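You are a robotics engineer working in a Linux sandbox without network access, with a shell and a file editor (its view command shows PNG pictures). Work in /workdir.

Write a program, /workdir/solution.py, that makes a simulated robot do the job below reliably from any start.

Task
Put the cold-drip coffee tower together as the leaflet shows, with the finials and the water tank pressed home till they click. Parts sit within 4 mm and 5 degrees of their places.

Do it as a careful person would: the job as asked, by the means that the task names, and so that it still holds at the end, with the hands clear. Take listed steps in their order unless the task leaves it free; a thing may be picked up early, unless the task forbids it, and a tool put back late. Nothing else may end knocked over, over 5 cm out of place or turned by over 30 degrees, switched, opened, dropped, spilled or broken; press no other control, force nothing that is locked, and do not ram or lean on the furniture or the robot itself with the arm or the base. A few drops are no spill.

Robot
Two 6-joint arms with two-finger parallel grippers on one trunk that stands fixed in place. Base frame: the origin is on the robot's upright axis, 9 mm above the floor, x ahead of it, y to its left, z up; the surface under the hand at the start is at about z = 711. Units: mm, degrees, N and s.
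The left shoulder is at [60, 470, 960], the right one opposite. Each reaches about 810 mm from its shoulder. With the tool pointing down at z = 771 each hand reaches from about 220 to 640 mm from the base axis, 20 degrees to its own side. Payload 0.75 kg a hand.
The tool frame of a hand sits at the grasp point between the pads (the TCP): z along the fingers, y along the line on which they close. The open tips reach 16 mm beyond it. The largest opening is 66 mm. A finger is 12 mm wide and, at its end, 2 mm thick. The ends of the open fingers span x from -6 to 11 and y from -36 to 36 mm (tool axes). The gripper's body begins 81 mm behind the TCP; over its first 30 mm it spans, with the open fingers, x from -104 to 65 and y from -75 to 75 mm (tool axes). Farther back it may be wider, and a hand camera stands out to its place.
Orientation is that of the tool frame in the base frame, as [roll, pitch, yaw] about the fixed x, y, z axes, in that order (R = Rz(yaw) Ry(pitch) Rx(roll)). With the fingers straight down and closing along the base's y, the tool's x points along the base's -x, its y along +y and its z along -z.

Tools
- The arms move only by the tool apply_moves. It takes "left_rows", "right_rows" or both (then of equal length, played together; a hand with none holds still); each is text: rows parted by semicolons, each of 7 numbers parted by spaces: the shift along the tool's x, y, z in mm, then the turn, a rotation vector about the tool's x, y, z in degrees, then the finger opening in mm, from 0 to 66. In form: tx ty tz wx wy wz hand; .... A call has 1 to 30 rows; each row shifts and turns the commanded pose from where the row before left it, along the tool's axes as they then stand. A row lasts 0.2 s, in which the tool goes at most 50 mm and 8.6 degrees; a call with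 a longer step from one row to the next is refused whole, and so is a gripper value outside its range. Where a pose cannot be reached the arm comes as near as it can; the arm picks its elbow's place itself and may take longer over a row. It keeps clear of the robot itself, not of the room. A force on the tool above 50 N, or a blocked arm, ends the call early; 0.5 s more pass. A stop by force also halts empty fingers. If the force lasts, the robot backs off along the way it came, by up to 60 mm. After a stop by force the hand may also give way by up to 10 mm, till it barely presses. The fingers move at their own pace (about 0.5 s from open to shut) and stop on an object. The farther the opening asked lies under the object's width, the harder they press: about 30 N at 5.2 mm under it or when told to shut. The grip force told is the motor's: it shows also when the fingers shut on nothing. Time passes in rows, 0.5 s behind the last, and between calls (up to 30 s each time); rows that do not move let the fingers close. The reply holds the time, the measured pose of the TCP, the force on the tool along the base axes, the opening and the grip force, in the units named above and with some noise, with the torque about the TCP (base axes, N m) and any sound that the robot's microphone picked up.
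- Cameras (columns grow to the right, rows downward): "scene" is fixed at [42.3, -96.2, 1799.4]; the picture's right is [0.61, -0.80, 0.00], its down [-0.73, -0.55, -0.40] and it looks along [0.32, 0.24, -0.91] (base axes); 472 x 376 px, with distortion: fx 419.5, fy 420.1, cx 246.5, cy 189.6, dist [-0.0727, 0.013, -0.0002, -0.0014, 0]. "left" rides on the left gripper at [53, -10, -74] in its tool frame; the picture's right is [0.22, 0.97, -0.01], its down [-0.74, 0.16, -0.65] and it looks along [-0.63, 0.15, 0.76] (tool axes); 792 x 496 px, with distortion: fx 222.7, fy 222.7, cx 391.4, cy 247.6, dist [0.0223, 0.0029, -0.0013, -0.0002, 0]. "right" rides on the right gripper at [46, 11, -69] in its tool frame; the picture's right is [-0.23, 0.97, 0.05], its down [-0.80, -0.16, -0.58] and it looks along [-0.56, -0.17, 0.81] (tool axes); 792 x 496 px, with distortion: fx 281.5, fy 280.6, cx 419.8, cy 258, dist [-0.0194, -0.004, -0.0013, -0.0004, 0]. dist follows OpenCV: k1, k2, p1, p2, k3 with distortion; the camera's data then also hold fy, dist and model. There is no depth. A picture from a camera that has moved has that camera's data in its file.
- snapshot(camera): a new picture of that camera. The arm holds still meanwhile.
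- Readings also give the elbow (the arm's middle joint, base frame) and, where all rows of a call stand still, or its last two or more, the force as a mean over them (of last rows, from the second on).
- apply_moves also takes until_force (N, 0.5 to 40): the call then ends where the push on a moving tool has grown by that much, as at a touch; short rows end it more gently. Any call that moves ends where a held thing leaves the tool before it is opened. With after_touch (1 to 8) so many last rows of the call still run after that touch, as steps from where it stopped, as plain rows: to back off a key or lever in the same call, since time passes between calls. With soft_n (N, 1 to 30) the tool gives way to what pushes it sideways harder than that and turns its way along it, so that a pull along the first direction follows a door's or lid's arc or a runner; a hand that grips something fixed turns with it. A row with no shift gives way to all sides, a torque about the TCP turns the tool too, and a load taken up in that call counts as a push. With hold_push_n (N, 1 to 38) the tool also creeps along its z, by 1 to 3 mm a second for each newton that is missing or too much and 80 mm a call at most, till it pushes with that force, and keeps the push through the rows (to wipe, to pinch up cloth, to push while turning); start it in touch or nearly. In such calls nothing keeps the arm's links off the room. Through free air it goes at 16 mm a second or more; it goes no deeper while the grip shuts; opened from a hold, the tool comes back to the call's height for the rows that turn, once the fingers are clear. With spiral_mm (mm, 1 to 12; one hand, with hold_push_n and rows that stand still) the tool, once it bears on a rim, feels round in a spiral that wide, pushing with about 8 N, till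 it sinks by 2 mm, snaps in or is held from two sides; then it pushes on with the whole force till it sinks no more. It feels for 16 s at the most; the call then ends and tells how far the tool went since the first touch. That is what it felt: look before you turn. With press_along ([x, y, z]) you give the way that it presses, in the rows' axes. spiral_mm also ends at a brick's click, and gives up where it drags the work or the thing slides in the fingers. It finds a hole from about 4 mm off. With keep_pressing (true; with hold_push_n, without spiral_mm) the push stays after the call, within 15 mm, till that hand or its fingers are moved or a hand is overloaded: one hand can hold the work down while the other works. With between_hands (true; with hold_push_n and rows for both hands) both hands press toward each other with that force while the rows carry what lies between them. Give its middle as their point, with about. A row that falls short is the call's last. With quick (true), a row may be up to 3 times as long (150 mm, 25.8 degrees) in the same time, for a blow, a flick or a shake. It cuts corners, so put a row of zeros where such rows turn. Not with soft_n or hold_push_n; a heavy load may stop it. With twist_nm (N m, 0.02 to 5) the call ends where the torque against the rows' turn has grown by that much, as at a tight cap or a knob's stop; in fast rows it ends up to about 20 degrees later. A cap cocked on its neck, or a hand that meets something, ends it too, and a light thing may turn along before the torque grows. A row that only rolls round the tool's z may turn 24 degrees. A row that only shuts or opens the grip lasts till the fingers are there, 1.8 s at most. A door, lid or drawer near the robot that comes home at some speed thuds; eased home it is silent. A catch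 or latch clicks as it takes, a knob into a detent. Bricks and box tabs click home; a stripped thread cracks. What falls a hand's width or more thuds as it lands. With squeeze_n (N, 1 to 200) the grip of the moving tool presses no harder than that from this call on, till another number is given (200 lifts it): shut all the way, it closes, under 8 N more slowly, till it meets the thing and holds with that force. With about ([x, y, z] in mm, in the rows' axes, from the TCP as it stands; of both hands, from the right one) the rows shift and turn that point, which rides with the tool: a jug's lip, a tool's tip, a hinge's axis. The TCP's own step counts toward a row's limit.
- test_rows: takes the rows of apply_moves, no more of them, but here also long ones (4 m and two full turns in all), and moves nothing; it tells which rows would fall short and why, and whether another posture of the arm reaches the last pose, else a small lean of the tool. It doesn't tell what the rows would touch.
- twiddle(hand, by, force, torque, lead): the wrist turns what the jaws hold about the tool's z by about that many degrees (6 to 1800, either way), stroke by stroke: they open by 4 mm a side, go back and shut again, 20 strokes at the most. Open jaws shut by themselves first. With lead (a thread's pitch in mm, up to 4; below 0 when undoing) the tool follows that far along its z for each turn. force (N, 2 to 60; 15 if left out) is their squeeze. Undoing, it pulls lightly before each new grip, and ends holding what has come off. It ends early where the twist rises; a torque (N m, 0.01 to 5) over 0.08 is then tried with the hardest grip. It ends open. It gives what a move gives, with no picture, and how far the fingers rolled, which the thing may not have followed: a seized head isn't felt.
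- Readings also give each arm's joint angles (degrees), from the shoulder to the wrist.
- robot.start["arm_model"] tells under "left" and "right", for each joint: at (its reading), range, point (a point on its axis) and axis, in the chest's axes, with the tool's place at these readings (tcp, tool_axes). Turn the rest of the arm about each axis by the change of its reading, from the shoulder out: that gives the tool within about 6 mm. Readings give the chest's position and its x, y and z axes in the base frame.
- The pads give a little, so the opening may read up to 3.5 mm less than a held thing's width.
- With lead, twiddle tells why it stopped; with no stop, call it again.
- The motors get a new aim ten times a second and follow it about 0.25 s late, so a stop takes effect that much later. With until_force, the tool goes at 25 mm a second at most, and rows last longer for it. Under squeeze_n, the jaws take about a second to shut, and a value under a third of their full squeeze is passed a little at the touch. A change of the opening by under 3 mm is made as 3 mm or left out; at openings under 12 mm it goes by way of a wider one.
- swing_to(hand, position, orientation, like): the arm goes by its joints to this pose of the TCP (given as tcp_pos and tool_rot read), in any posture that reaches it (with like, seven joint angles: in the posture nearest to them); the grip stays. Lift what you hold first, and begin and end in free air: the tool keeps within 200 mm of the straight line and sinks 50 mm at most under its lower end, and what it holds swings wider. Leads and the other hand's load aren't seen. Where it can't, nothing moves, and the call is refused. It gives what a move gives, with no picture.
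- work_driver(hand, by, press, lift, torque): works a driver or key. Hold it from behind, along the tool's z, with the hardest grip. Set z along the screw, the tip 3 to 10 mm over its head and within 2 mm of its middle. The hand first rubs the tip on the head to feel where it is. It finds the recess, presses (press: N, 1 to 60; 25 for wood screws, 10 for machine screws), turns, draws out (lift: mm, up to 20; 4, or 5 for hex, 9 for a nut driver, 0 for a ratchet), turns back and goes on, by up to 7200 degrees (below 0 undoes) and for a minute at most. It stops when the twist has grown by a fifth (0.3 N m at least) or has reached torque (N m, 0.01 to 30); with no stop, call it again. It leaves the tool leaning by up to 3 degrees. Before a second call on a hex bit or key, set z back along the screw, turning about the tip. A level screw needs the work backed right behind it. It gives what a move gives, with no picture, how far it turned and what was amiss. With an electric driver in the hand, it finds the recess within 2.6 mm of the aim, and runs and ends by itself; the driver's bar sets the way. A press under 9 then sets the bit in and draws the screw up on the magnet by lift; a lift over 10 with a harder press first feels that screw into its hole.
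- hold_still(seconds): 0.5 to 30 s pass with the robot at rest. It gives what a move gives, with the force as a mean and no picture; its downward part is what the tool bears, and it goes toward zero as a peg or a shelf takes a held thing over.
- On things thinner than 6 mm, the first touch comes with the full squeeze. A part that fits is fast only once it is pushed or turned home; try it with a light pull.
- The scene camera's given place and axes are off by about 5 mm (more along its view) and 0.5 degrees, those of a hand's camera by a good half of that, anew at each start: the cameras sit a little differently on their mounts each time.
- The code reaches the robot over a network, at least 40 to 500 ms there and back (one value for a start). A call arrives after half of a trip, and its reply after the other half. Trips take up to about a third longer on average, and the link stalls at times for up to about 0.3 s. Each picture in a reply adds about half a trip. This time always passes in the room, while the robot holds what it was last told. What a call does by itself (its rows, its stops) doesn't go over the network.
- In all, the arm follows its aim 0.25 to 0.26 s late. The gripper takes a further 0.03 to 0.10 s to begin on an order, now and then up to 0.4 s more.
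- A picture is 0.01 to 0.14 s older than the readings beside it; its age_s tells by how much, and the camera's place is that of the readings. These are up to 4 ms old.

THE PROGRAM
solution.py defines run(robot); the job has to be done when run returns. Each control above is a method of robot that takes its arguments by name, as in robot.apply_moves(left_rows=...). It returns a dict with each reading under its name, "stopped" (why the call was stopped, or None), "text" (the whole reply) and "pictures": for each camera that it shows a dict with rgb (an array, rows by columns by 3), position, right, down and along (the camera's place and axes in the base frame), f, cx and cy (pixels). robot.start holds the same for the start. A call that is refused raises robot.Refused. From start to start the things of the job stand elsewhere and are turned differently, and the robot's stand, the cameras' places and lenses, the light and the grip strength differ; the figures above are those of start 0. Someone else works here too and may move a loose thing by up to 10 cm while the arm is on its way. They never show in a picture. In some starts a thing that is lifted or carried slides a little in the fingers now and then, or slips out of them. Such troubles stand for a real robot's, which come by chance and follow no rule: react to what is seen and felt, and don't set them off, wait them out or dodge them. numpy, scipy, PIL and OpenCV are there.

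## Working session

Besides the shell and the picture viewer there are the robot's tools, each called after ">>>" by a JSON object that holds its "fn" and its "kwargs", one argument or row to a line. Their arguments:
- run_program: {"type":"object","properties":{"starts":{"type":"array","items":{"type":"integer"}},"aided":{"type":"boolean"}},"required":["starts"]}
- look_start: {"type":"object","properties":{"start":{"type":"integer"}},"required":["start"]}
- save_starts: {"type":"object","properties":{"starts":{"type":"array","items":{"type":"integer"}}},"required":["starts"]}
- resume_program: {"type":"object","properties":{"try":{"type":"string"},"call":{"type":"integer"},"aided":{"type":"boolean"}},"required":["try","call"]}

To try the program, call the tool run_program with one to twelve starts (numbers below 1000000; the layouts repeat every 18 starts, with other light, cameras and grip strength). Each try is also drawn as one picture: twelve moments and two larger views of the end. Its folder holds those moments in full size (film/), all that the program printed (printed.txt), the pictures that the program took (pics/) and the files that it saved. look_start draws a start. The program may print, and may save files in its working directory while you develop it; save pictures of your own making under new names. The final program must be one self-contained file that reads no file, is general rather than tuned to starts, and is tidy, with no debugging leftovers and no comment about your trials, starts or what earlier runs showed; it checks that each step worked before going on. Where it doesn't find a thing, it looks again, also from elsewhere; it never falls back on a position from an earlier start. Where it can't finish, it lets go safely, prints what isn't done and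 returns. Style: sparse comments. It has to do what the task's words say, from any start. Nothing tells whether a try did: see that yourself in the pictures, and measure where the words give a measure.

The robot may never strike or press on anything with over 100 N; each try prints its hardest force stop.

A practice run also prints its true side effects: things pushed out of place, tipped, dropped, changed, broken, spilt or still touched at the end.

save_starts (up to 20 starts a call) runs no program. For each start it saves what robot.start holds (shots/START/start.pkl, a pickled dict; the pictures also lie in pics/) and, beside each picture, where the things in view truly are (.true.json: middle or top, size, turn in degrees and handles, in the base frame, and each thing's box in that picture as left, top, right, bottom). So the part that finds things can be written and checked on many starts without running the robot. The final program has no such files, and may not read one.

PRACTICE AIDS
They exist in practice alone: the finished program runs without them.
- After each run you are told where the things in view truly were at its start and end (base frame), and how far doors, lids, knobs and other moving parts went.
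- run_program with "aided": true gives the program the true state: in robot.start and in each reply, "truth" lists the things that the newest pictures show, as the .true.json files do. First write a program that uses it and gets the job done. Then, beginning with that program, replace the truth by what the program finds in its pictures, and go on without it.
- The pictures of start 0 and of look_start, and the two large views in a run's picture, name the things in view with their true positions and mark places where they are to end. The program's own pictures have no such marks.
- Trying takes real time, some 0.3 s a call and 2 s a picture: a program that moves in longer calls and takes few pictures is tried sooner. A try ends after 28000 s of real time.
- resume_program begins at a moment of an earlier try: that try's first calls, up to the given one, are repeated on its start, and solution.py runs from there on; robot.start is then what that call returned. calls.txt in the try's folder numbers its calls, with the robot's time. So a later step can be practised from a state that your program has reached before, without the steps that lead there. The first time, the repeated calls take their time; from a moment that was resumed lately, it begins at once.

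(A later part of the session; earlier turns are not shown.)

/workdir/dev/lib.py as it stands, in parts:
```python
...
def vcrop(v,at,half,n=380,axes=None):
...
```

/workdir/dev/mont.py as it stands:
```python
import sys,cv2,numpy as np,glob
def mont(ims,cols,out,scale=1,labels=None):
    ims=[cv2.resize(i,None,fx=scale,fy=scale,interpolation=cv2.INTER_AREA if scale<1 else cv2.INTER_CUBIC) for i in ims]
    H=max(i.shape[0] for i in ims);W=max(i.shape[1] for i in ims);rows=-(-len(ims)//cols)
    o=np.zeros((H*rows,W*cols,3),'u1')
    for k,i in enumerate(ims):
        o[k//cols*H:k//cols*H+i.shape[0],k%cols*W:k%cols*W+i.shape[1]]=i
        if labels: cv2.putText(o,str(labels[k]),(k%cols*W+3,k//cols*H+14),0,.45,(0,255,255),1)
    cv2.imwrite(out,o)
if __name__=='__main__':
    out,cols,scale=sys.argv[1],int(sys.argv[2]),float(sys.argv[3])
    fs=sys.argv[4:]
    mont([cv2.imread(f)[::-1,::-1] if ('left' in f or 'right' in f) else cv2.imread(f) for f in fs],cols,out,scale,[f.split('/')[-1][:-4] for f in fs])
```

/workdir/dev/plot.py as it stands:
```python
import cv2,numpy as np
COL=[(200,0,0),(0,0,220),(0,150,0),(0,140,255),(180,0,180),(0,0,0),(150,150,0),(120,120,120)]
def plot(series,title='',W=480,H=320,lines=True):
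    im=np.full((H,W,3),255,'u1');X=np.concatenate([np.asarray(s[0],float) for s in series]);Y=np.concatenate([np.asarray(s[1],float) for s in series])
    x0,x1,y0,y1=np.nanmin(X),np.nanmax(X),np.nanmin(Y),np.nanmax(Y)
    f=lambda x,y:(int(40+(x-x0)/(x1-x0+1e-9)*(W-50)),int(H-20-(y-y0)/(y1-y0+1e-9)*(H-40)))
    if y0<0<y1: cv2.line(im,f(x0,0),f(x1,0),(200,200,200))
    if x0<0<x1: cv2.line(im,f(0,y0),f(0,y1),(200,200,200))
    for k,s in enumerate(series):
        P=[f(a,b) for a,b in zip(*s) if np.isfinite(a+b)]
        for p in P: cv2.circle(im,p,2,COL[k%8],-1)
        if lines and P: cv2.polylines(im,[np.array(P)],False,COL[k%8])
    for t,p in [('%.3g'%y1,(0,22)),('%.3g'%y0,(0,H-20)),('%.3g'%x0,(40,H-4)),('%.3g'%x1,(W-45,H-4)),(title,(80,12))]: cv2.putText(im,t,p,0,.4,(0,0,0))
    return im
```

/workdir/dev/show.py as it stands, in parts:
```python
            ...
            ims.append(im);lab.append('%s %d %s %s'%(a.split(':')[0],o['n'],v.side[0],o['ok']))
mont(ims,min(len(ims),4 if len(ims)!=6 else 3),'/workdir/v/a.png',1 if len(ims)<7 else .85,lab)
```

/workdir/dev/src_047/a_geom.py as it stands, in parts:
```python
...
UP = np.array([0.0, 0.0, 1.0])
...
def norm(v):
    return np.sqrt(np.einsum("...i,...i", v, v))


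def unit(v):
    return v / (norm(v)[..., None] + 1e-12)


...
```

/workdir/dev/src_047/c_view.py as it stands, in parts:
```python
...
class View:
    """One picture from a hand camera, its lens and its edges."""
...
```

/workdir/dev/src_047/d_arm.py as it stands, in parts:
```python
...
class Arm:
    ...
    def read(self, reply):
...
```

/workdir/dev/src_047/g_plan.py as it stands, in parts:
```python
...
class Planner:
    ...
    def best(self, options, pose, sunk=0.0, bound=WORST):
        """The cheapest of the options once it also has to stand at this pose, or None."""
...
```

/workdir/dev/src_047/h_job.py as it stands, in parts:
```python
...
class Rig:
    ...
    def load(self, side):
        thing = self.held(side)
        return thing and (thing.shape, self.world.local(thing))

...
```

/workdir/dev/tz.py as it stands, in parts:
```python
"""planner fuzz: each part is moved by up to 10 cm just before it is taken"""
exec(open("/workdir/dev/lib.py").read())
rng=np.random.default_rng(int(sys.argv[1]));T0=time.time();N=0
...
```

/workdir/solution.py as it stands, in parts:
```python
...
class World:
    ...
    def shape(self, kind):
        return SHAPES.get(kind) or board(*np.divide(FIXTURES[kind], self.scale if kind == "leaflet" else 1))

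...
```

>>> {"fn": "run_program", "kwargs": {
  "starts": [180,181,182,183,184,185,186,187,188,189,190,191]
}}

```text
start 180: the program ran to its end; ended at 1772 s after 1059 calls; force stops 0; side effects: none; picture: runs/048_start180/film.png
truly, at the start (base frame, mm): tower base middle [432.0, 189.0, 724.0], turned -33.0 degrees; cork coaster middle [533.0, -153.0, 717.0], turned 105.0 degrees; coffee beaker middle [320.0, 568.0, 750.0], turned -91.0 degrees; long tower post middle [543.0, 441.0, 802.0], turned -97.0 degrees; short tower post middle [433.0, 365.0, 781.0], turned -102.0 degrees; long tower post middle [536.0, 385.0, 802.0], turned -97.0 degrees; short tower post middle [440.0, 417.0, 781.0], turned -80.0 degrees; long tower post middle [529.0, 330.0, 802.0], turned -97.0 degrees; short tower post middle [472.0, 438.0, 781.0], turned -99.0 degrees; filter shelf middle [428.0, -44.0, 716.0], turned 164.0 degrees; valve shelf middle [253.0, -10.0, 716.0], turned -93.0 degrees; grounds cup middle [283.0, 443.0, 746.0], turned 50.0 degrees; steel sieve middle [256.0, 300.0, 734.0], turned 68.0 degrees; drip spreader middle [311.0, -159.0, 720.0], turned 86.0 degrees; drip valve middle [484.0, 625.0, 737.0], turned 171.0 degrees; tank lid middle [417.0, -304.0, 726.0], turned -33.0 degrees
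truly, at the end (base frame, mm): tower base middle [432.0, 189.0, 724.0], turned -33.0 degrees; cork coaster middle [432.0, 190.0, 741.0], turned -124.0 degrees; coffee beaker middle [433.0, 188.0, 786.0], turned -49.0 degrees; long tower post middle [366.0, 193.0, 799.0], turned -40.0 degrees; short tower post middle [462.0, 130.0, 917.0], turned 180.0 degrees; long tower post middle [462.0, 130.0, 799.0], turned 170.0 degrees; short tower post middle [366.0, 193.0, 917.0], turned -74.0 degrees; filter shelf middle [440.0, 174.0, 853.0], turned -153.0 degrees; valve shelf middle [416.0, 190.0, 958.0], turned 87.0 degrees; grounds cup middle [433.0, 190.0, 874.0], turned 122.0 degrees; drip valve middle [433.0, 189.0, 961.0], turned 168.0 degrees; tank lid middle [433.0, 189.0, 1072.0], turned 174.0 degrees; brass finial middle [366.0, 193.0, 973.0], turned -96.0 degrees; brass finial middle [469.0, 245.0, 973.0], turned 25.0 degrees; brass finial middle [462.0, 130.0, 973.0], turned -143.0 degrees; water tank middle [433.0, 189.0, 1018.0], turned -39.0 degrees
Looking afresh for the finial.
The tower is complete.

start 181: the program ran to its end; ended at 1393 s after 914 calls; force stops 0; side effects: none; picture: runs/048_start181/film.png
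truly, at the start (base frame, mm): tower base middle [411.0, 18.0, 732.0], turned -88.0 degrees; cork coaster middle [405.0, -382.0, 725.0], turned -139.0 degrees; coffee beaker middle [334.0, 333.0, 755.0], turned -111.0 degrees; long tower post middle [570.0, 255.0, 804.0], turned -101.0 degrees; short tower post middle [452.0, 158.0, 784.0], turned -98.0 degrees; long tower post middle [561.0, 203.0, 804.0], turned -101.0 degrees; short tower post middle [466.0, 204.0, 784.0], turned -112.0 degrees; long tower post middle [551.0, 152.0, 804.0], turned -101.0 degrees; short tower post middle [482.0, 271.0, 784.0], turned -101.0 degrees; filter shelf middle [404.0, -239.0, 724.0], turned -115.0 degrees; valve shelf middle [249.0, -175.0, 724.0], turned -87.0 degrees; grounds cup middle [264.0, 90.0, 752.0], turned 18.0 degrees; steel sieve middle [345.0, 177.0, 741.0], turned 21.0 degrees; drip spreader middle [523.0, -245.0, 728.0], turned 78.0 degrees; drip valve middle [319.0, 410.0, 743.0], turned -168.0 degrees; tank lid middle [282.0, -368.0, 733.0], turned 81.0 degrees
truly, at the end (base frame, mm): tower base middle [408.0, 17.0, 732.0], turned -88.0 degrees; cork coaster middle [408.0, 17.0, 747.0], turned 163.0 degrees; coffee beaker middle [407.0, 18.0, 789.0], turned -49.0 degrees; long tower post middle [375.0, 70.0, 802.0], turned -113.0 degrees; short tower post middle [471.0, 19.0, 911.0], turned -36.0 degrees; long tower post middle [379.0, -38.0, 802.0], turned -145.0 degrees; short tower post middle [379.0, -38.0, 911.0], turned 178.0 degrees; long tower post middle [470.0, 19.0, 802.0], turned -145.0 degrees; short tower post middle [375.0, 70.0, 911.0], turned -173.0 degrees; filter shelf middle [401.0, 3.0, 851.0], turned 152.0 degrees; valve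 shelf middle [402.0, 2.0, 950.0], turned 152.0 degrees; grounds cup middle [409.0, 17.0, 871.0], turned 80.0 degrees; drip spreader middle [409.0, 16.0, 907.0], turned 53.0 degrees; drip valve middle [409.0, 16.0, 953.0], turned 58.0 degrees; tank lid middle [409.0, 15.0, 1056.0], turned 9.0 degrees; brass finial middle [379.0, -38.0, 964.0], turned -105.0 degrees
The tower is complete.

start 182: the program ran to its end; ended at 1346 s after 950 calls; force stops 0; side effects: none; picture: runs/048_start182/film.png
truly, at the start (base frame, mm): tower base middle [342.0, -108.0, 736.0], turned -114.0 degrees; cork coaster middle [350.0, -455.0, 729.0], turned -115.0 degrees; coffee beaker middle [542.0, -144.0, 760.0], turned -135.0 degrees; long tower post middle [519.0, 162.0, 809.0], turned -99.0 degrees; short tower post middle [414.0, 72.0, 789.0], turned -99.0 degrees; long tower post middle [511.0, 110.0, 809.0], turned -99.0 degrees; short tower post middle [411.0, 114.0, 789.0], turned -95.0 degrees; long tower post middle [503.0, 58.0, 809.0], turned -99.0 degrees; short tower post middle [429.0, 163.0, 789.0], turned -110.0 degrees; filter shelf middle [375.0, -315.0, 728.0], turned 93.0 degrees; valve shelf middle [232.0, -321.0, 728.0], turned -98.0 degrees; grounds cup middle [286.0, 51.0, 757.0], turned 33.0 degrees; steel sieve middle [301.0, 231.0, 745.0], turned 113.0 degrees; drip spreader middle [212.0, -490.0, 732.0], turned -4.0 degrees; drip valve middle [441.0, 218.0, 748.0], turned -79.0 degrees; tank lid middle [538.0, -516.0, 738.0], turned 111.0 degrees
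truly, at the end (base frame, mm): tower base middle [343.0, -107.0, 736.0], turned -115.0 degrees; cork coaster middle [343.0, -107.0, 752.0], turned -20.0 degrees; coffee beaker middle [343.0, -105.0, 794.0], turned -69.0 degrees; long tower post middle [337.0, -44.0, 807.0], turned -139.0 degrees; short tower post middle [400.0, -134.0, 918.0], turned -94.0 degrees; long tower post middle [291.0, -143.0, 807.0], turned -168.0 degrees; short tower post middle [291.0, -143.0, 918.0], turned -180.0 degrees; long tower post middle [400.0, -134.0, 807.0], turned -48.0 degrees; short tower post middle [337.0, -44.0, 918.0], turned 179.0 degrees; filter shelf middle [329.0, -116.0, 857.0], turned 125.0 degrees; valve shelf middle [357.0, -114.0, 957.0], turned -115.0 degrees; grounds cup middle [342.0, -107.0, 878.0], turned 6.0 degrees; drip spreader middle [343.0, -107.0, 914.0], turned -59.0 degrees; drip valve middle [343.0, -107.0, 960.0], turned -179.0 degrees; tank lid middle [342.0, -107.0, 1064.0], turned 118.0 degrees; brass finial middle [291.0, -143.0, 971.0], turned 95.0 degrees
Looking afresh for the short post.
The tower is complete.

start 183: the program ran to its end; ended at 1455 s after 998 calls; force stops 0; side effects: none; picture: runs/048_start183/film.png
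truly, at the start (base frame, mm): tower base middle [347.0, 1.0, 723.0], turned -151.0 degrees; cork coaster middle [360.0, -335.0, 716.0], turned 19.0 degrees; coffee beaker middle [273.0, 275.0, 747.0], turned -26.0 degrees; long tower post middle [502.0, 263.0, 797.0], turned -95.0 degrees; short tower post middle [403.0, 165.0, 777.0], turned -95.0 degrees; long tower post middle [497.0, 210.0, 797.0], turned -95.0 degrees; short tower post middle [398.0, 228.0, 777.0], turned -105.0 degrees; long tower post middle [493.0, 157.0, 797.0], turned -95.0 degrees; short tower post middle [422.0, 258.0, 777.0], turned -98.0 degrees; filter shelf middle [228.0, -188.0, 715.0], turned -87.0 degrees; valve shelf middle [403.0, -213.0, 715.0], turned -109.0 degrees; grounds cup middle [556.0, 129.0, 744.0], turned 151.0 degrees; steel sieve middle [284.0, 377.0, 732.0], turned -37.0 degrees; drip spreader middle [209.0, -396.0, 719.0], turned 21.0 degrees; drip valve middle [502.0, 427.0, 727.0], turned 171.0 degrees; tank lid middle [455.0, -316.0, 725.0], turned 56.0 degrees
truly, at the end (base frame, mm): tower base middle [345.0, 2.0, 723.0], turned -151.0 degrees; cork coaster middle [346.0, 1.0, 739.0], turned 167.0 degrees; coffee beaker middle [345.0, 2.0, 782.0], turned 78.0 degrees; long tower post middle [282.0, 3.0, 794.0], turned 177.0 degrees; short tower post middle [376.0, -53.0, 906.0], turned -158.0 degrees; long tower post middle [377.0, 56.0, 794.0], turned -171.0 degrees; short tower post middle [377.0, 56.0, 906.0], turned -180.0 degrees; long tower post middle [376.0, -53.0, 794.0], turned -156.0 degrees; short tower post middle [282.0, 3.0, 906.0], turned 171.0 degrees; filter shelf middle [353.0, -12.0, 845.0], turned -151.0 degrees; valve shelf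 middle [353.0, -12.0, 945.0], turned -151.0 degrees; grounds cup middle [346.0, 2.0, 865.0], turned 120.0 degrees; drip spreader middle [346.0, 2.0, 902.0], turned -70.0 degrees; drip valve middle [346.0, 2.0, 948.0], turned 26.0 degrees; tank lid middle [346.0, 2.0, 1053.0], turned 176.0 degrees; brass finial middle [377.0, 56.0, 959.0], turned 94.0 degrees
The tower is complete.

start 184: the program ran to its end; ended at 1310 s after 1036 calls; force stops 0; side effects: none; picture: runs/048_start184/film.png
truly, at the start (base frame, mm): tower base middle [401.0, 112.0, 741.0], turned 79.0 degrees; cork coaster middle [210.0, -237.0, 734.0], turned -117.0 degrees; coffee beaker middle [229.0, 483.0, 765.0], turned -19.0 degrees; long tower post middle [505.0, 374.0, 814.0], turned -95.0 degrees; short tower post middle [405.0, 277.0, 794.0], turned -95.0 degrees; long tower post middle [500.0, 321.0, 814.0], turned -95.0 degrees; short tower post middle [411.0, 345.0, 794.0], turned -112.0 degrees; long tower post middle [495.0, 268.0, 814.0], turned -95.0 degrees; short tower post middle [419.0, 395.0, 794.0], turned -101.0 degrees; filter shelf middle [257.0, -53.0, 733.0], turned -18.0 degrees; valve shelf middle [399.0, -98.0, 733.0], turned 37.0 degrees; grounds cup middle [331.0, 364.0, 762.0], turned 139.0 degrees; steel sieve middle [261.0, 175.0, 750.0], turned -15.0 degrees; drip spreader middle [381.0, -267.0, 737.0], turned -115.0 degrees; drip valve middle [455.0, 588.0, 753.0], turned 56.0 degrees; tank lid middle [638.0, -222.0, 742.0], turned -147.0 degrees
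truly, at the end (base frame, mm): tower base middle [401.0, 112.0, 741.0], turned 79.0 degrees; long tower post middle [339.0, 123.0, 812.0], turned -137.0 degrees; short tower post middle [422.0, 52.0, 924.0], turned -165.0 degrees; short tower post middle [443.0, 160.0, 924.0], turned 146.0 degrees; long tower post middle [422.0, 52.0, 812.0], turned 179.0 degrees; short tower post middle [339.0, 123.0, 924.0], turned 143.0 degrees; filter shelf middle [386.0, 114.0, 862.0], turned 79.0 degrees; valve shelf middle [386.0, 114.0, 962.0], turned 79.0 degrees; drip spreader middle [402.0, 112.0, 919.0], turned -111.0 degrees; drip valve middle [402.0, 111.0, 965.0], turned -103.0 degrees; tank lid middle [401.0, 111.0, 1070.0], turned -68.0 degrees; brass finial middle [339.0, 123.0, 977.0], turned 26.0 degrees; brass finial middle [422.0, 52.0, 977.0], turned 113.0 degrees; brass finial middle [443.0, 160.0, 977.0], turned 52.0 degrees; water tank middle [402.0, 111.0, 1019.0], turned 92.0 degrees; bird perch middle [329.0, -767.0, 771.0], turned -5.0 degrees
The tower is complete.

start 185: the program ran to its end; ended at 1431 s after 1097 calls; force stops 0; side effects: none; picture: runs/048_start185/film.png
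truly, at the start (base frame, mm): tower base middle [409.0, 161.0, 731.0], turned -103.0 degrees; cork coaster middle [225.0, -208.0, 724.0], turned -156.0 degrees; coffee beaker middle [624.0, 577.0, 757.0], turned -126.0 degrees; long tower post middle [561.0, 432.0, 809.0], turned -101.0 degrees; short tower post middle [452.0, 338.0, 788.0], turned -101.0 degrees; long tower post middle [550.0, 377.0, 809.0], turned -101.0 degrees; short tower post middle [473.0, 403.0, 788.0], turned -110.0 degrees; long tower post middle [540.0, 321.0, 809.0], turned -101.0 degrees; short tower post middle [483.0, 439.0, 788.0], turned -101.0 degrees; filter shelf middle [446.0, -38.0, 723.0], turned 104.0 degrees; valve shelf middle [254.0, -26.0, 723.0], turned -128.0 degrees; grounds cup middle [350.0, 341.0, 753.0], turned 78.0 degrees; steel sieve middle [269.0, 164.0, 741.0], turned -135.0 degrees; drip spreader middle [351.0, -161.0, 727.0], turned -83.0 degrees; drip valve middle [291.0, 416.0, 744.0], turned 121.0 degrees; tank lid middle [575.0, -184.0, 733.0], turned -42.0 degrees
truly, at the end (base frame, mm): tower base middle [409.0, 161.0, 731.0], turned -103.0 degrees; cork coaster middle [410.0, 162.0, 748.0], turned -156.0 degrees; long tower post middle [390.0, 225.0, 807.0], turned 171.0 degrees; long tower post middle [364.0, 112.0, 807.0], turned -144.0 degrees; short tower post middle [364.0, 112.0, 925.0], turned 162.0 degrees; long tower post middle [475.0, 146.0, 807.0], turned -158.0 degrees; short tower post middle [390.0, 225.0, 925.0], turned 156.0 degrees; filter shelf middle [426.0, 158.0, 860.0], turned -103.0 degrees; valve shelf middle [426.0, 156.0, 966.0], turned -103.0 degrees; drip valve middle [410.0, 160.0, 969.0], turned -117.0 degrees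; tank lid middle [409.0, 159.0, 1081.0], turned 21.0 degrees; brass finial middle [364.0, 112.0, 981.0], turned 109.0 degrees; brass finial middle [475.0, 146.0, 981.0], turned 61.0 degrees; brass finial middle [390.0, 225.0, 981.0], turned 108.0 degrees; water tank middle [410.0, 160.0, 1027.0], turned 167.0 degrees; bird perch middle [275.0, -687.0, 762.0], turned -11.0 degrees
The tower is complete.

start 186: the program ran to its end; ended at 1260 s after 1018 calls; force stops 0; side effects: none; picture: runs/048_start186/film.png
truly, at the start (base frame, mm): tower base middle [426.0, 65.0, 732.0], turned -36.0 degrees; cork coaster middle [274.0, -459.0, 725.0], turned -52.0 degrees; coffee beaker middle [337.0, 491.0, 757.0], turned 20.0 degrees; long tower post middle [476.0, 315.0, 809.0], turned -85.0 degrees; short tower post middle [384.0, 203.0, 788.0], turned -77.0 degrees; long tower post middle [481.0, 260.0, 809.0], turned -85.0 degrees; short tower post middle [398.0, 239.0, 788.0], turned -94.0 degrees; long tower post middle [485.0, 204.0, 809.0], turned -85.0 degrees; short tower post middle [387.0, 292.0, 788.0], turned -94.0 degrees; filter shelf middle [444.0, -138.0, 724.0], turned -99.0 degrees; valve shelf middle [276.0, -152.0, 724.0], turned -80.0 degrees; grounds cup middle [296.0, 325.0, 754.0], turned -18.0 degrees; steel sieve middle [296.0, 398.0, 742.0], turned 176.0 degrees; drip spreader middle [281.0, -307.0, 727.0], turned -119.0 degrees; drip valve middle [223.0, 205.0, 744.0], turned -6.0 degrees; tank lid middle [504.0, -283.0, 733.0], turned -24.0 degrees
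truly, at the end (base frame, mm): tower base middle [426.0, 65.0, 732.0], turned -36.0 degrees; cork coaster middle [425.0, 65.0, 748.0], turned -148.0 degrees; coffee beaker middle [427.0, 65.0, 793.0], turned -151.0 degrees; long tower post middle [360.0, 72.0, 807.0], turned -31.0 degrees; short tower post middle [453.0, 5.0, 924.0], turned -143.0 degrees; long tower post middle [453.0, 4.0, 807.0], turned 179.0 degrees; short tower post middle [360.0, 72.0, 924.0], turned 170.0 degrees; filter shelf middle [432.0, 50.0, 860.0], turned -157.0 degrees; valve shelf middle [436.0, 79.0, 965.0], turned -36.0 degrees; grounds cup middle [426.0, 66.0, 881.0], turned 37.0 degrees; drip spreader middle [426.0, 66.0, 919.0], turned 156.0 degrees; drip valve middle [426.0, 66.0, 968.0], turned 93.0 degrees; tank lid middle [427.0, 66.0, 1079.0], turned 0.0 degrees; brass finial middle [453.0, 5.0, 980.0], turned 149.0 degrees; brass finial middle [465.0, 119.0, 980.0], turned 76.0 degrees; brass finial middle [360.0, 72.0, 980.0], turned 176.0 degrees
Looking afresh for the tank.
The tower is complete.

start 187: the program ran to its end; ended at 1476 s after 1179 calls; force stops 0; side effects: none; picture: runs/048_start187/film.png
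truly, at the start (base frame, mm): tower base middle [476.0, 20.0, 728.0], turned 170.0 degrees; cork coaster middle [454.0, -423.0, 721.0], turned -170.0 degrees; coffee beaker middle [237.0, 214.0, 753.0], turned -78.0 degrees; long tower post middle [448.0, 266.0, 804.0], turned -81.0 degrees; short tower post middle [368.0, 134.0, 783.0], turned -87.0 degrees; long tower post middle [457.0, 212.0, 804.0], turned -81.0 degrees; short tower post middle [369.0, 174.0, 783.0], turned -78.0 degrees; long tower post middle [465.0, 159.0, 804.0], turned -81.0 degrees; short tower post middle [348.0, 260.0, 783.0], turned -85.0 degrees; filter shelf middle [255.0, -230.0, 720.0], turned 162.0 degrees; valve shelf middle [441.0, -208.0, 720.0], turned 27.0 degrees; grounds cup middle [507.0, 317.0, 750.0], turned 155.0 degrees; steel sieve middle [611.0, -309.0, 738.0], turned -94.0 degrees; drip spreader middle [321.0, -415.0, 724.0], turned 94.0 degrees; drip valve middle [255.0, 412.0, 740.0], turned -137.0 degrees; tank lid middle [275.0, 6.0, 730.0], turned 18.0 degrees
truly, at the end (base frame, mm): tower base middle [476.0, 20.0, 728.0], turned 170.0 degrees; cork coaster middle [475.0, 20.0, 744.0], turned 121.0 degrees; coffee beaker middle [476.0, 21.0, 788.0], turned 50.0 degrees; long tower post middle [426.0, 62.0, 801.0], turned -61.0 degrees; short tower post middle [465.0, -44.0, 916.0], turned -172.0 degrees; long tower post middle [537.0, 43.0, 801.0], turned -166.0 degrees; short tower post middle [537.0, 42.0, 916.0], turned -144.0 degrees; long tower post middle [465.0, -44.0, 801.0], turned -165.0 degrees; short tower post middle [426.0, 61.0, 916.0], turned -18.0 degrees; filter shelf middle [463.0, 30.0, 853.0], turned 50.0 degrees; valve shelf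 middle [474.0, 3.0, 956.0], turned 170.0 degrees; grounds cup middle [475.0, 19.0, 874.0], turned 178.0 degrees; drip spreader middle [475.0, 19.0, 911.0], turned -125.0 degrees; drip valve middle [476.0, 19.0, 959.0], turned -57.0 degrees; tank lid middle [477.0, 19.0, 1067.0], turned 69.0 degrees; brass finial middle [465.0, -44.0, 971.0], turned -107.0 degrees
The tower is complete.

start 188: the program ran to its end; ended at 1430 s after 893 calls; force stops 0; side effects: none; picture: runs/048_start188/film.png
truly, at the start (base frame, mm): tower base middle [337.0, -19.0, 726.0], turned -101.0 degrees; cork coaster middle [468.0, -399.0, 720.0], turned -109.0 degrees; coffee beaker middle [281.0, 181.0, 750.0], turned -166.0 degrees; long tower post middle [459.0, 248.0, 798.0], turned -84.0 degrees; short tower post middle [381.0, 135.0, 779.0], turned -84.0 degrees; long tower post middle [464.0, 197.0, 798.0], turned -84.0 degrees; short tower post middle [367.0, 173.0, 779.0], turned -87.0 degrees; long tower post middle [470.0, 145.0, 798.0], turned -84.0 degrees; short tower post middle [361.0, 225.0, 779.0], turned -85.0 degrees; filter shelf middle [456.0, -239.0, 719.0], turned -65.0 degrees; valve shelf middle [315.0, -287.0, 719.0], turned 114.0 degrees; grounds cup middle [389.0, 411.0, 747.0], turned -74.0 degrees; steel sieve middle [563.0, -354.0, 735.0], turned -24.0 degrees; drip spreader middle [383.0, -477.0, 722.0], turned 51.0 degrees; drip valve middle [674.0, 271.0, 738.0], turned 79.0 degrees; tank lid middle [531.0, 55.0, 728.0], turned -146.0 degrees
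truly, at the end (base frame, mm): tower base middle [338.0, -19.0, 726.0], turned -101.0 degrees; long tower post middle [297.0, -66.0, 796.0], turned 161.0 degrees; short tower post middle [297.0, -66.0, 905.0], turned 171.0 degrees; long tower post middle [399.0, -31.0, 796.0], turned -141.0 degrees; filter shelf middle [354.0, -22.0, 845.0], turned -101.0 degrees; valve shelf middle [353.0, -23.0, 943.0], turned -101.0 degrees; drip valve middle [338.0, -20.0, 946.0], turned 38.0 degrees; tank lid middle [339.0, -21.0, 1049.0], turned 170.0 degrees; brass finial middle [399.0, -31.0, 958.0], turned -81.0 degrees; brass finial middle [318.0, 40.0, 958.0], turned 137.0 degrees; brass finial middle [297.0, -66.0, 958.0], turned 19.0 degrees; water tank middle [338.0, -20.0, 999.0], turned 86.0 degrees
The tower is complete.

start 189: the program ran to its end; ended at 1360 s after 918 calls; force stops 0; side effects: none; picture: runs/048_start189/film.png
truly, at the start (base frame, mm): tower base middle [403.0, 14.0, 723.0], turned -87.0 degrees; cork coaster middle [321.0, -321.0, 717.0], turned -84.0 degrees; coffee beaker middle [553.0, 361.0, 746.0], turned -157.0 degrees; long tower post middle [490.0, 291.0, 791.0], turned -85.0 degrees; short tower post middle [417.0, 176.0, 773.0], turned -78.0 degrees; long tower post middle [494.0, 242.0, 791.0], turned -85.0 degrees; short tower post middle [402.0, 246.0, 773.0], turned -76.0 degrees; long tower post middle [498.0, 193.0, 791.0], turned -85.0 degrees; short tower post middle [400.0, 283.0, 773.0], turned -85.0 degrees; filter shelf middle [425.0, -176.0, 716.0], turned -105.0 degrees; valve shelf middle [279.0, -191.0, 716.0], turned -86.0 degrees; grounds cup middle [284.0, 265.0, 743.0], turned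 -98.0 degrees; steel sieve middle [360.0, 485.0, 732.0], turned -178.0 degrees; drip spreader middle [336.0, -402.0, 720.0], turned -4.0 degrees; drip valve middle [316.0, 181.0, 734.0], turned -174.0 degrees; tank lid middle [477.0, -373.0, 725.0], turned -135.0 degrees
truly, at the end (base frame, mm): tower base middle [403.0, 15.0, 723.0], turned -87.0 degrees; long tower post middle [371.0, 64.0, 789.0], turned -97.0 degrees; short tower post middle [462.0, 18.0, 893.0], turned -133.0 degrees; long tower post middle [377.0, -38.0, 789.0], turned 163.0 degrees; short tower post middle [377.0, -38.0, 893.0], turned 153.0 degrees; long tower post middle [462.0, 18.0, 789.0], turned -127.0 degrees; short tower post middle [371.0, 64.0, 893.0], turned -36.0 degrees; filter shelf middle [397.0, 1.0, 836.0], turned 153.0 degrees; valve shelf middle [397.0, 1.0, 929.0], turned 153.0 degrees; grounds cup middle [404.0, 15.0, 855.0], turned -22.0 degrees; drip spreader middle [404.0, 14.0, 889.0], turned 135.0 degrees; drip valve middle [404.0, 14.0, 932.0], turned -126.0 degrees; tank lid middle [404.0, 14.0, 1029.0], turned -27.0 degrees; brass finial middle [462.0, 18.0, 942.0], turned 166.0 degrees; brass finial middle [377.0, -38.0, 942.0], turned -132.0 degrees; brass finial middle [371.0, 64.0, 942.0], turned 166.0 degrees
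The tower is complete.

start 190: the program ran to its end; ended at 1202 s after 901 calls; force stops 0; side effects: none; picture: runs/048_start190/film.png
truly, at the start (base frame, mm): tower base middle [322.0, 41.0, 737.0], turned -108.0 degrees; cork coaster middle [214.0, -389.0, 731.0], turned -49.0 degrees; coffee beaker middle [300.0, 367.0, 760.0], turned 161.0 degrees; long tower post middle [482.0, 275.0, 807.0], turned -92.0 degrees; short tower post middle [396.0, 192.0, 788.0], turned -88.0 degrees; long tower post middle [481.0, 224.0, 807.0], turned -92.0 degrees; short tower post middle [399.0, 243.0, 788.0], turned -96.0 degrees; long tower post middle [479.0, 174.0, 807.0], turned -92.0 degrees; short tower post middle [392.0, 277.0, 788.0], turned -92.0 degrees; filter shelf middle [403.0, -156.0, 730.0], turned -104.0 degrees; valve shelf middle [242.0, -152.0, 730.0], turned -64.0 degrees; grounds cup middle [626.0, 268.0, 757.0], turned 106.0 degrees; steel sieve middle [537.0, -58.0, 746.0], turned 126.0 degrees; drip spreader middle [476.0, -420.0, 733.0], turned 19.0 degrees; drip valve middle [294.0, 236.0, 748.0], turned 131.0 degrees; tank lid middle [362.0, -438.0, 738.0], turned 124.0 degrees
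truly, at the end (base frame, mm): tower base middle [322.0, 41.0, 737.0], turned -108.0 degrees; cork coaster middle [323.0, 41.0, 752.0], turned -127.0 degrees; long tower post middle [310.0, 100.0, 805.0], turned -124.0 degrees; long tower post middle [278.0, 1.0, 805.0], turned 145.0 degrees; short tower post middle [277.0, 1.0, 911.0], turned 140.0 degrees; long tower post middle [379.0, 23.0, 805.0], turned -169.0 degrees; short tower post middle [310.0, 101.0, 911.0], turned 161.0 degrees; filter shelf middle [311.0, 32.0, 852.0], turned 133.0 degrees; valve shelf middle [311.0, 32.0, 947.0], turned 132.0 degrees; drip spreader middle [323.0, 41.0, 906.0], turned 123.0 degrees; drip valve middle [322.0, 43.0, 950.0], turned -112.0 degrees; tank lid middle [321.0, 43.0, 1050.0], turned 76.0 degrees; brass finial middle [277.0, 1.0, 961.0], turned 77.0 degrees; brass finial middle [310.0, 101.0, 961.0], turned -71.0 degrees; brass finial middle [379.0, 23.0, 961.0], turned -28.0 degrees; water tank middle [322.0, 43.0, 1002.0], turned 148.0 degrees
The tower is complete.

start 191: the program ran to its end; ended at 1304 s after 943 calls; force stops 0; side effects: none; picture: runs/048_start191/film.png
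truly, at the start (base frame, mm): tower base middle [350.0, 73.0, 735.0], turned 169.0 degrees; cork coaster middle [306.0, -261.0, 729.0], turned 98.0 degrees; coffee beaker middle [477.0, 598.0, 758.0], turned 92.0 degrees; long tower post middle [492.0, 355.0, 804.0], turned -88.0 degrees; short tower post middle [409.0, 268.0, 786.0], turned -93.0 degrees; long tower post middle [493.0, 305.0, 804.0], turned -88.0 degrees; short tower post middle [390.0, 313.0, 786.0], turned -102.0 degrees; long tower post middle [495.0, 255.0, 804.0], turned -88.0 degrees; short tower post middle [385.0, 366.0, 786.0], turned -97.0 degrees; filter shelf middle [418.0, -169.0, 728.0], turned -71.0 degrees; valve shelf middle [264.0, -99.0, 728.0], turned -98.0 degrees; grounds cup middle [257.0, 466.0, 755.0], turned 42.0 degrees; steel sieve middle [306.0, 227.0, 744.0], turned 29.0 degrees; drip spreader middle [377.0, -370.0, 732.0], turned -37.0 degrees; drip valve middle [660.0, 354.0, 746.0], turned 6.0 degrees; tank lid middle [597.0, -203.0, 737.0], turned 60.0 degrees
truly, at the end (base frame, mm): tower base middle [351.0, 73.0, 735.0], turned 169.0 degrees; long tower post middle [306.0, 112.0, 803.0], turned -131.0 degrees; short tower post middle [339.0, 14.0, 907.0], turned 151.0 degrees; long tower post middle [407.0, 92.0, 803.0], turned 155.0 degrees; short tower post middle [407.0, 92.0, 907.0], turned 171.0 degrees; long tower post middle [339.0, 15.0, 803.0], turned 169.0 degrees; short tower post middle [306.0, 112.0, 907.0], turned -64.0 degrees; filter shelf middle [348.0, 59.0, 850.0], turned 169.0 degrees; valve shelf middle [348.0, 58.0, 944.0], turned 169.0 degrees; grounds cup middle [351.0, 74.0, 869.0], turned -105.0 degrees; drip spreader middle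 [351.0, 73.0, 903.0], turned -94.0 degrees; drip valve middle [352.0, 72.0, 947.0], turned -51.0 degrees; tank lid middle [351.0, 73.0, 1045.0], turned 138.0 degrees; brass finial middle [407.0, 92.0, 957.0], turned -90.0 degrees; brass finial middle [339.0, 14.0, 957.0], turned 83.0 degrees; brass finial middle [306.0, 112.0, 957.0], turned 168.0 degrees
The tower is complete.
```

```bash
cd /workdir; cmp solution.py runs/048_start180/solution.py && echo same; ls runs/048_start180/film | tail -5; ls runs/048_start180/pics | wc -l;  ls runs/048_start180/pics | sort -n | tail -6; cat runs/048_start180/pics/$(ls runs/048_start180/pics | grep json | sort -n | tail -1); tail -3 runs/048_start180/calls.txt; cat > /tmp/t.py <<'E'
import cv2,glob,numpy as np
ims=[]
for d in sorted(glob.glob('/workdir/runs/048_*')):
    f=sorted(glob.glob(d+'/film/*.png'));im=cv2.imread(f[11]);h,w=im.shape[:2]
    im=cv2.resize(im[int(h*.12):int(h*.82),int(w*.25):int(w*.85)],(480,450),interpolation=cv2.INTER_CUBIC);cv2.putText(im,d[-3:],(5,22),0,.8,(0,255,255),2);ims.append(im)
print(f,h,w)
cv2.imwrite('/workdir/v/a.png',np.vstack([np.hstack(ims[i:i+4]) for i in (0,4,8)]))
E
python3 /tmp/t.py
```

```text
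same
07_833s.png
08_1030s.png
09_1212s.png
10_1492s.png
11_1772s.png
512
1117_right.json
1117_right.png
1121_left.json
1121_left.png
1122_right.json
1122_right.png
{"position": [318.4, -2.8, 1146.8], "right": [-0.8275, 0.5616, -0.0049], "down": [-0.0558, -0.0732, 0.9957], "along": [0.5589, 0.8241, 0.0919], "f": 242.4, "cx": 389.4, "cy": 251.2, "fy": 242.3, "dist": [0.0153, -0.0054, 0.0022, -0.0015, 0], "model": "radial", "age_s": 0.039}1056 1766.4 s snapshot
1057 1769.0 s swing_to
1058 1771.3 s swing_to
['/workdir/runs/048_start191/film/00_0s.png', '/workdir/runs/048_start191/film/01_33s.png', '/workdir/runs/048_start191/film/02_79s.png', '/workdir/runs/048_start191/film/03_150s.png', '/workdir/runs/048_start191/film/04_211s.png', '/workdir/runs/048_start191/film/05_306s.png', '/workdir/runs/048_start191/film/06_472s.png', '/workdir/runs/048_start191/film/07_655s.png', '/workdir/runs/048_start191/film/08_808s.png', '/workdir/runs/048_start191/film/09_948s.png', '/workdir/runs/048_start191/film/10_1168s.png', '/workdir/runs/048_start191/film/11_1304s.png'] 400 640
```

View /workdir/v/a.png

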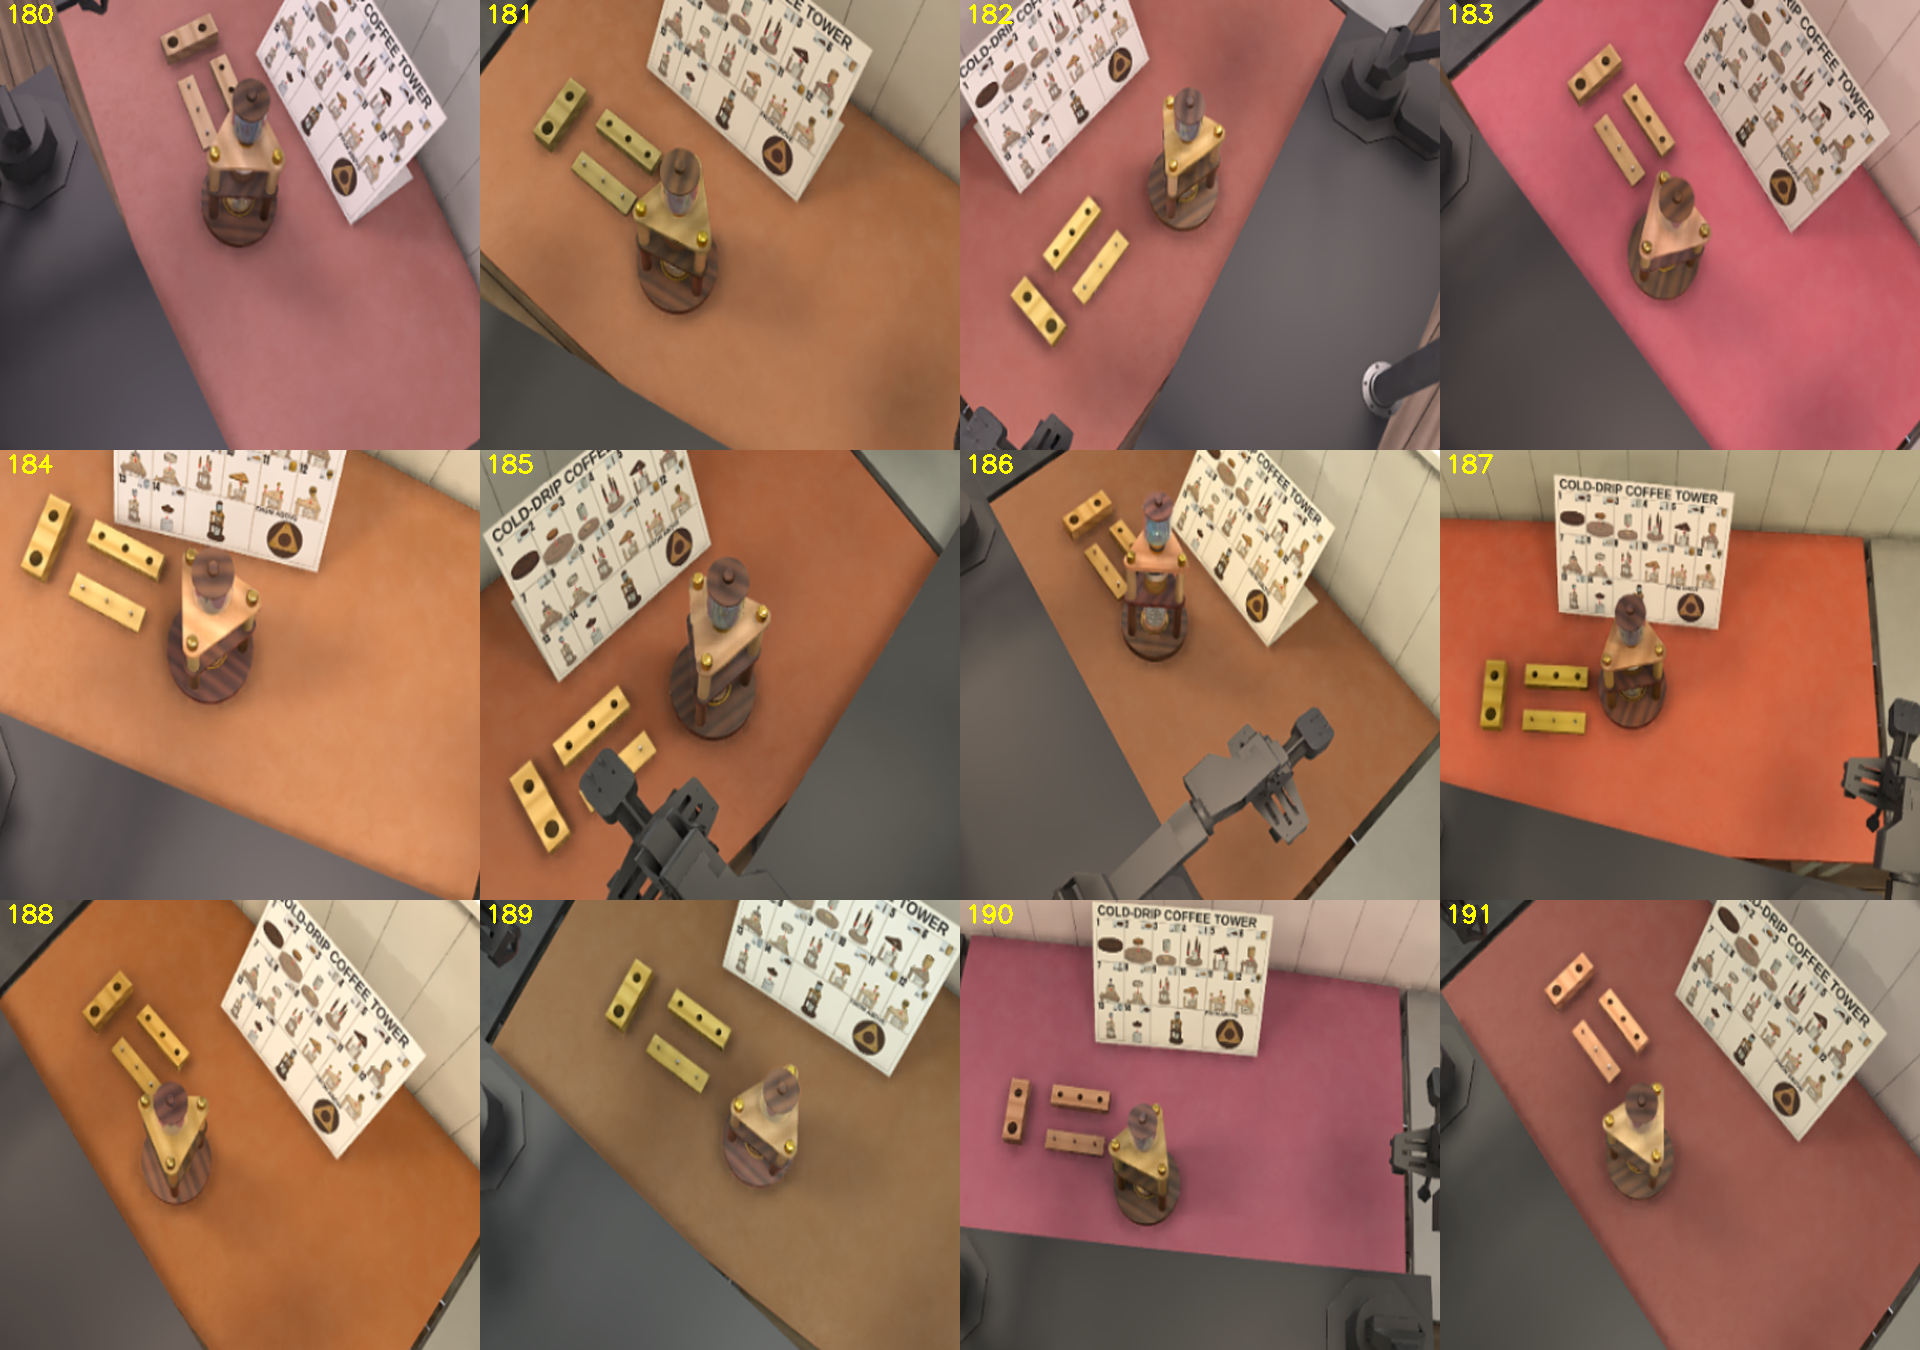

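```bash
cd /workdir/dev; export OMP_NUM_THREADS=1 OPENBLAS_NUM_THREADS=1; cat > /tmp/t.py <<'E'
exec(open('/workdir/dev/lib.py').read())
B={180:(432,189,724),181:(408,17,732),182:(343,-107,736),183:(345,2,723),184:(401,112,741),185:(409,161,731),186:(426,65,732),187:(476,20,728),188:(338,-19,726),189:(403,15,723),190:(322,41,737),191:(351,73,735)}
ims=[]
for s,b in B.items():
    c=np.array(b,float)+125*UP
    fs=sorted(glob.glob('/workdir/runs/048_start%d/pics/*t.json'%s),key=lambda f:int(f.split('/')[-1].split('_')[0]))
    fs=fs[int(len(fs)*.66):];best=[]
    for f in fs:
        p=json.load(open(f));d=c-p['position'];u=unit(d)
        z=u@p['along'];x=u@p['right']/z;y=u@p['down']/z
        if z>0.5 and abs(x)<0.7 and -0.55<y<0.15: best.append((abs(u[2])+norm(d)/900,f))
    f=min(best)[1];p=json.load(open(f));p['rgb']=cv2.imread(f[:-4]+'png')[...,::-1]
    v=View('left',p,None);im,_=vcrop(v,c,135,480);cv2.putText(im,'%d %s'%(s,f.split('/')[-1][:-5]),(5,22),0,.7,(0,255,255),2);ims.append(im)
cv2.imwrite('/workdir/v/a.png',np.vstack([np.hstack(ims[i:i+4]) for i in (0,4,8)]))
E
python3 /tmp/t.py
```

```text
(no output)
```

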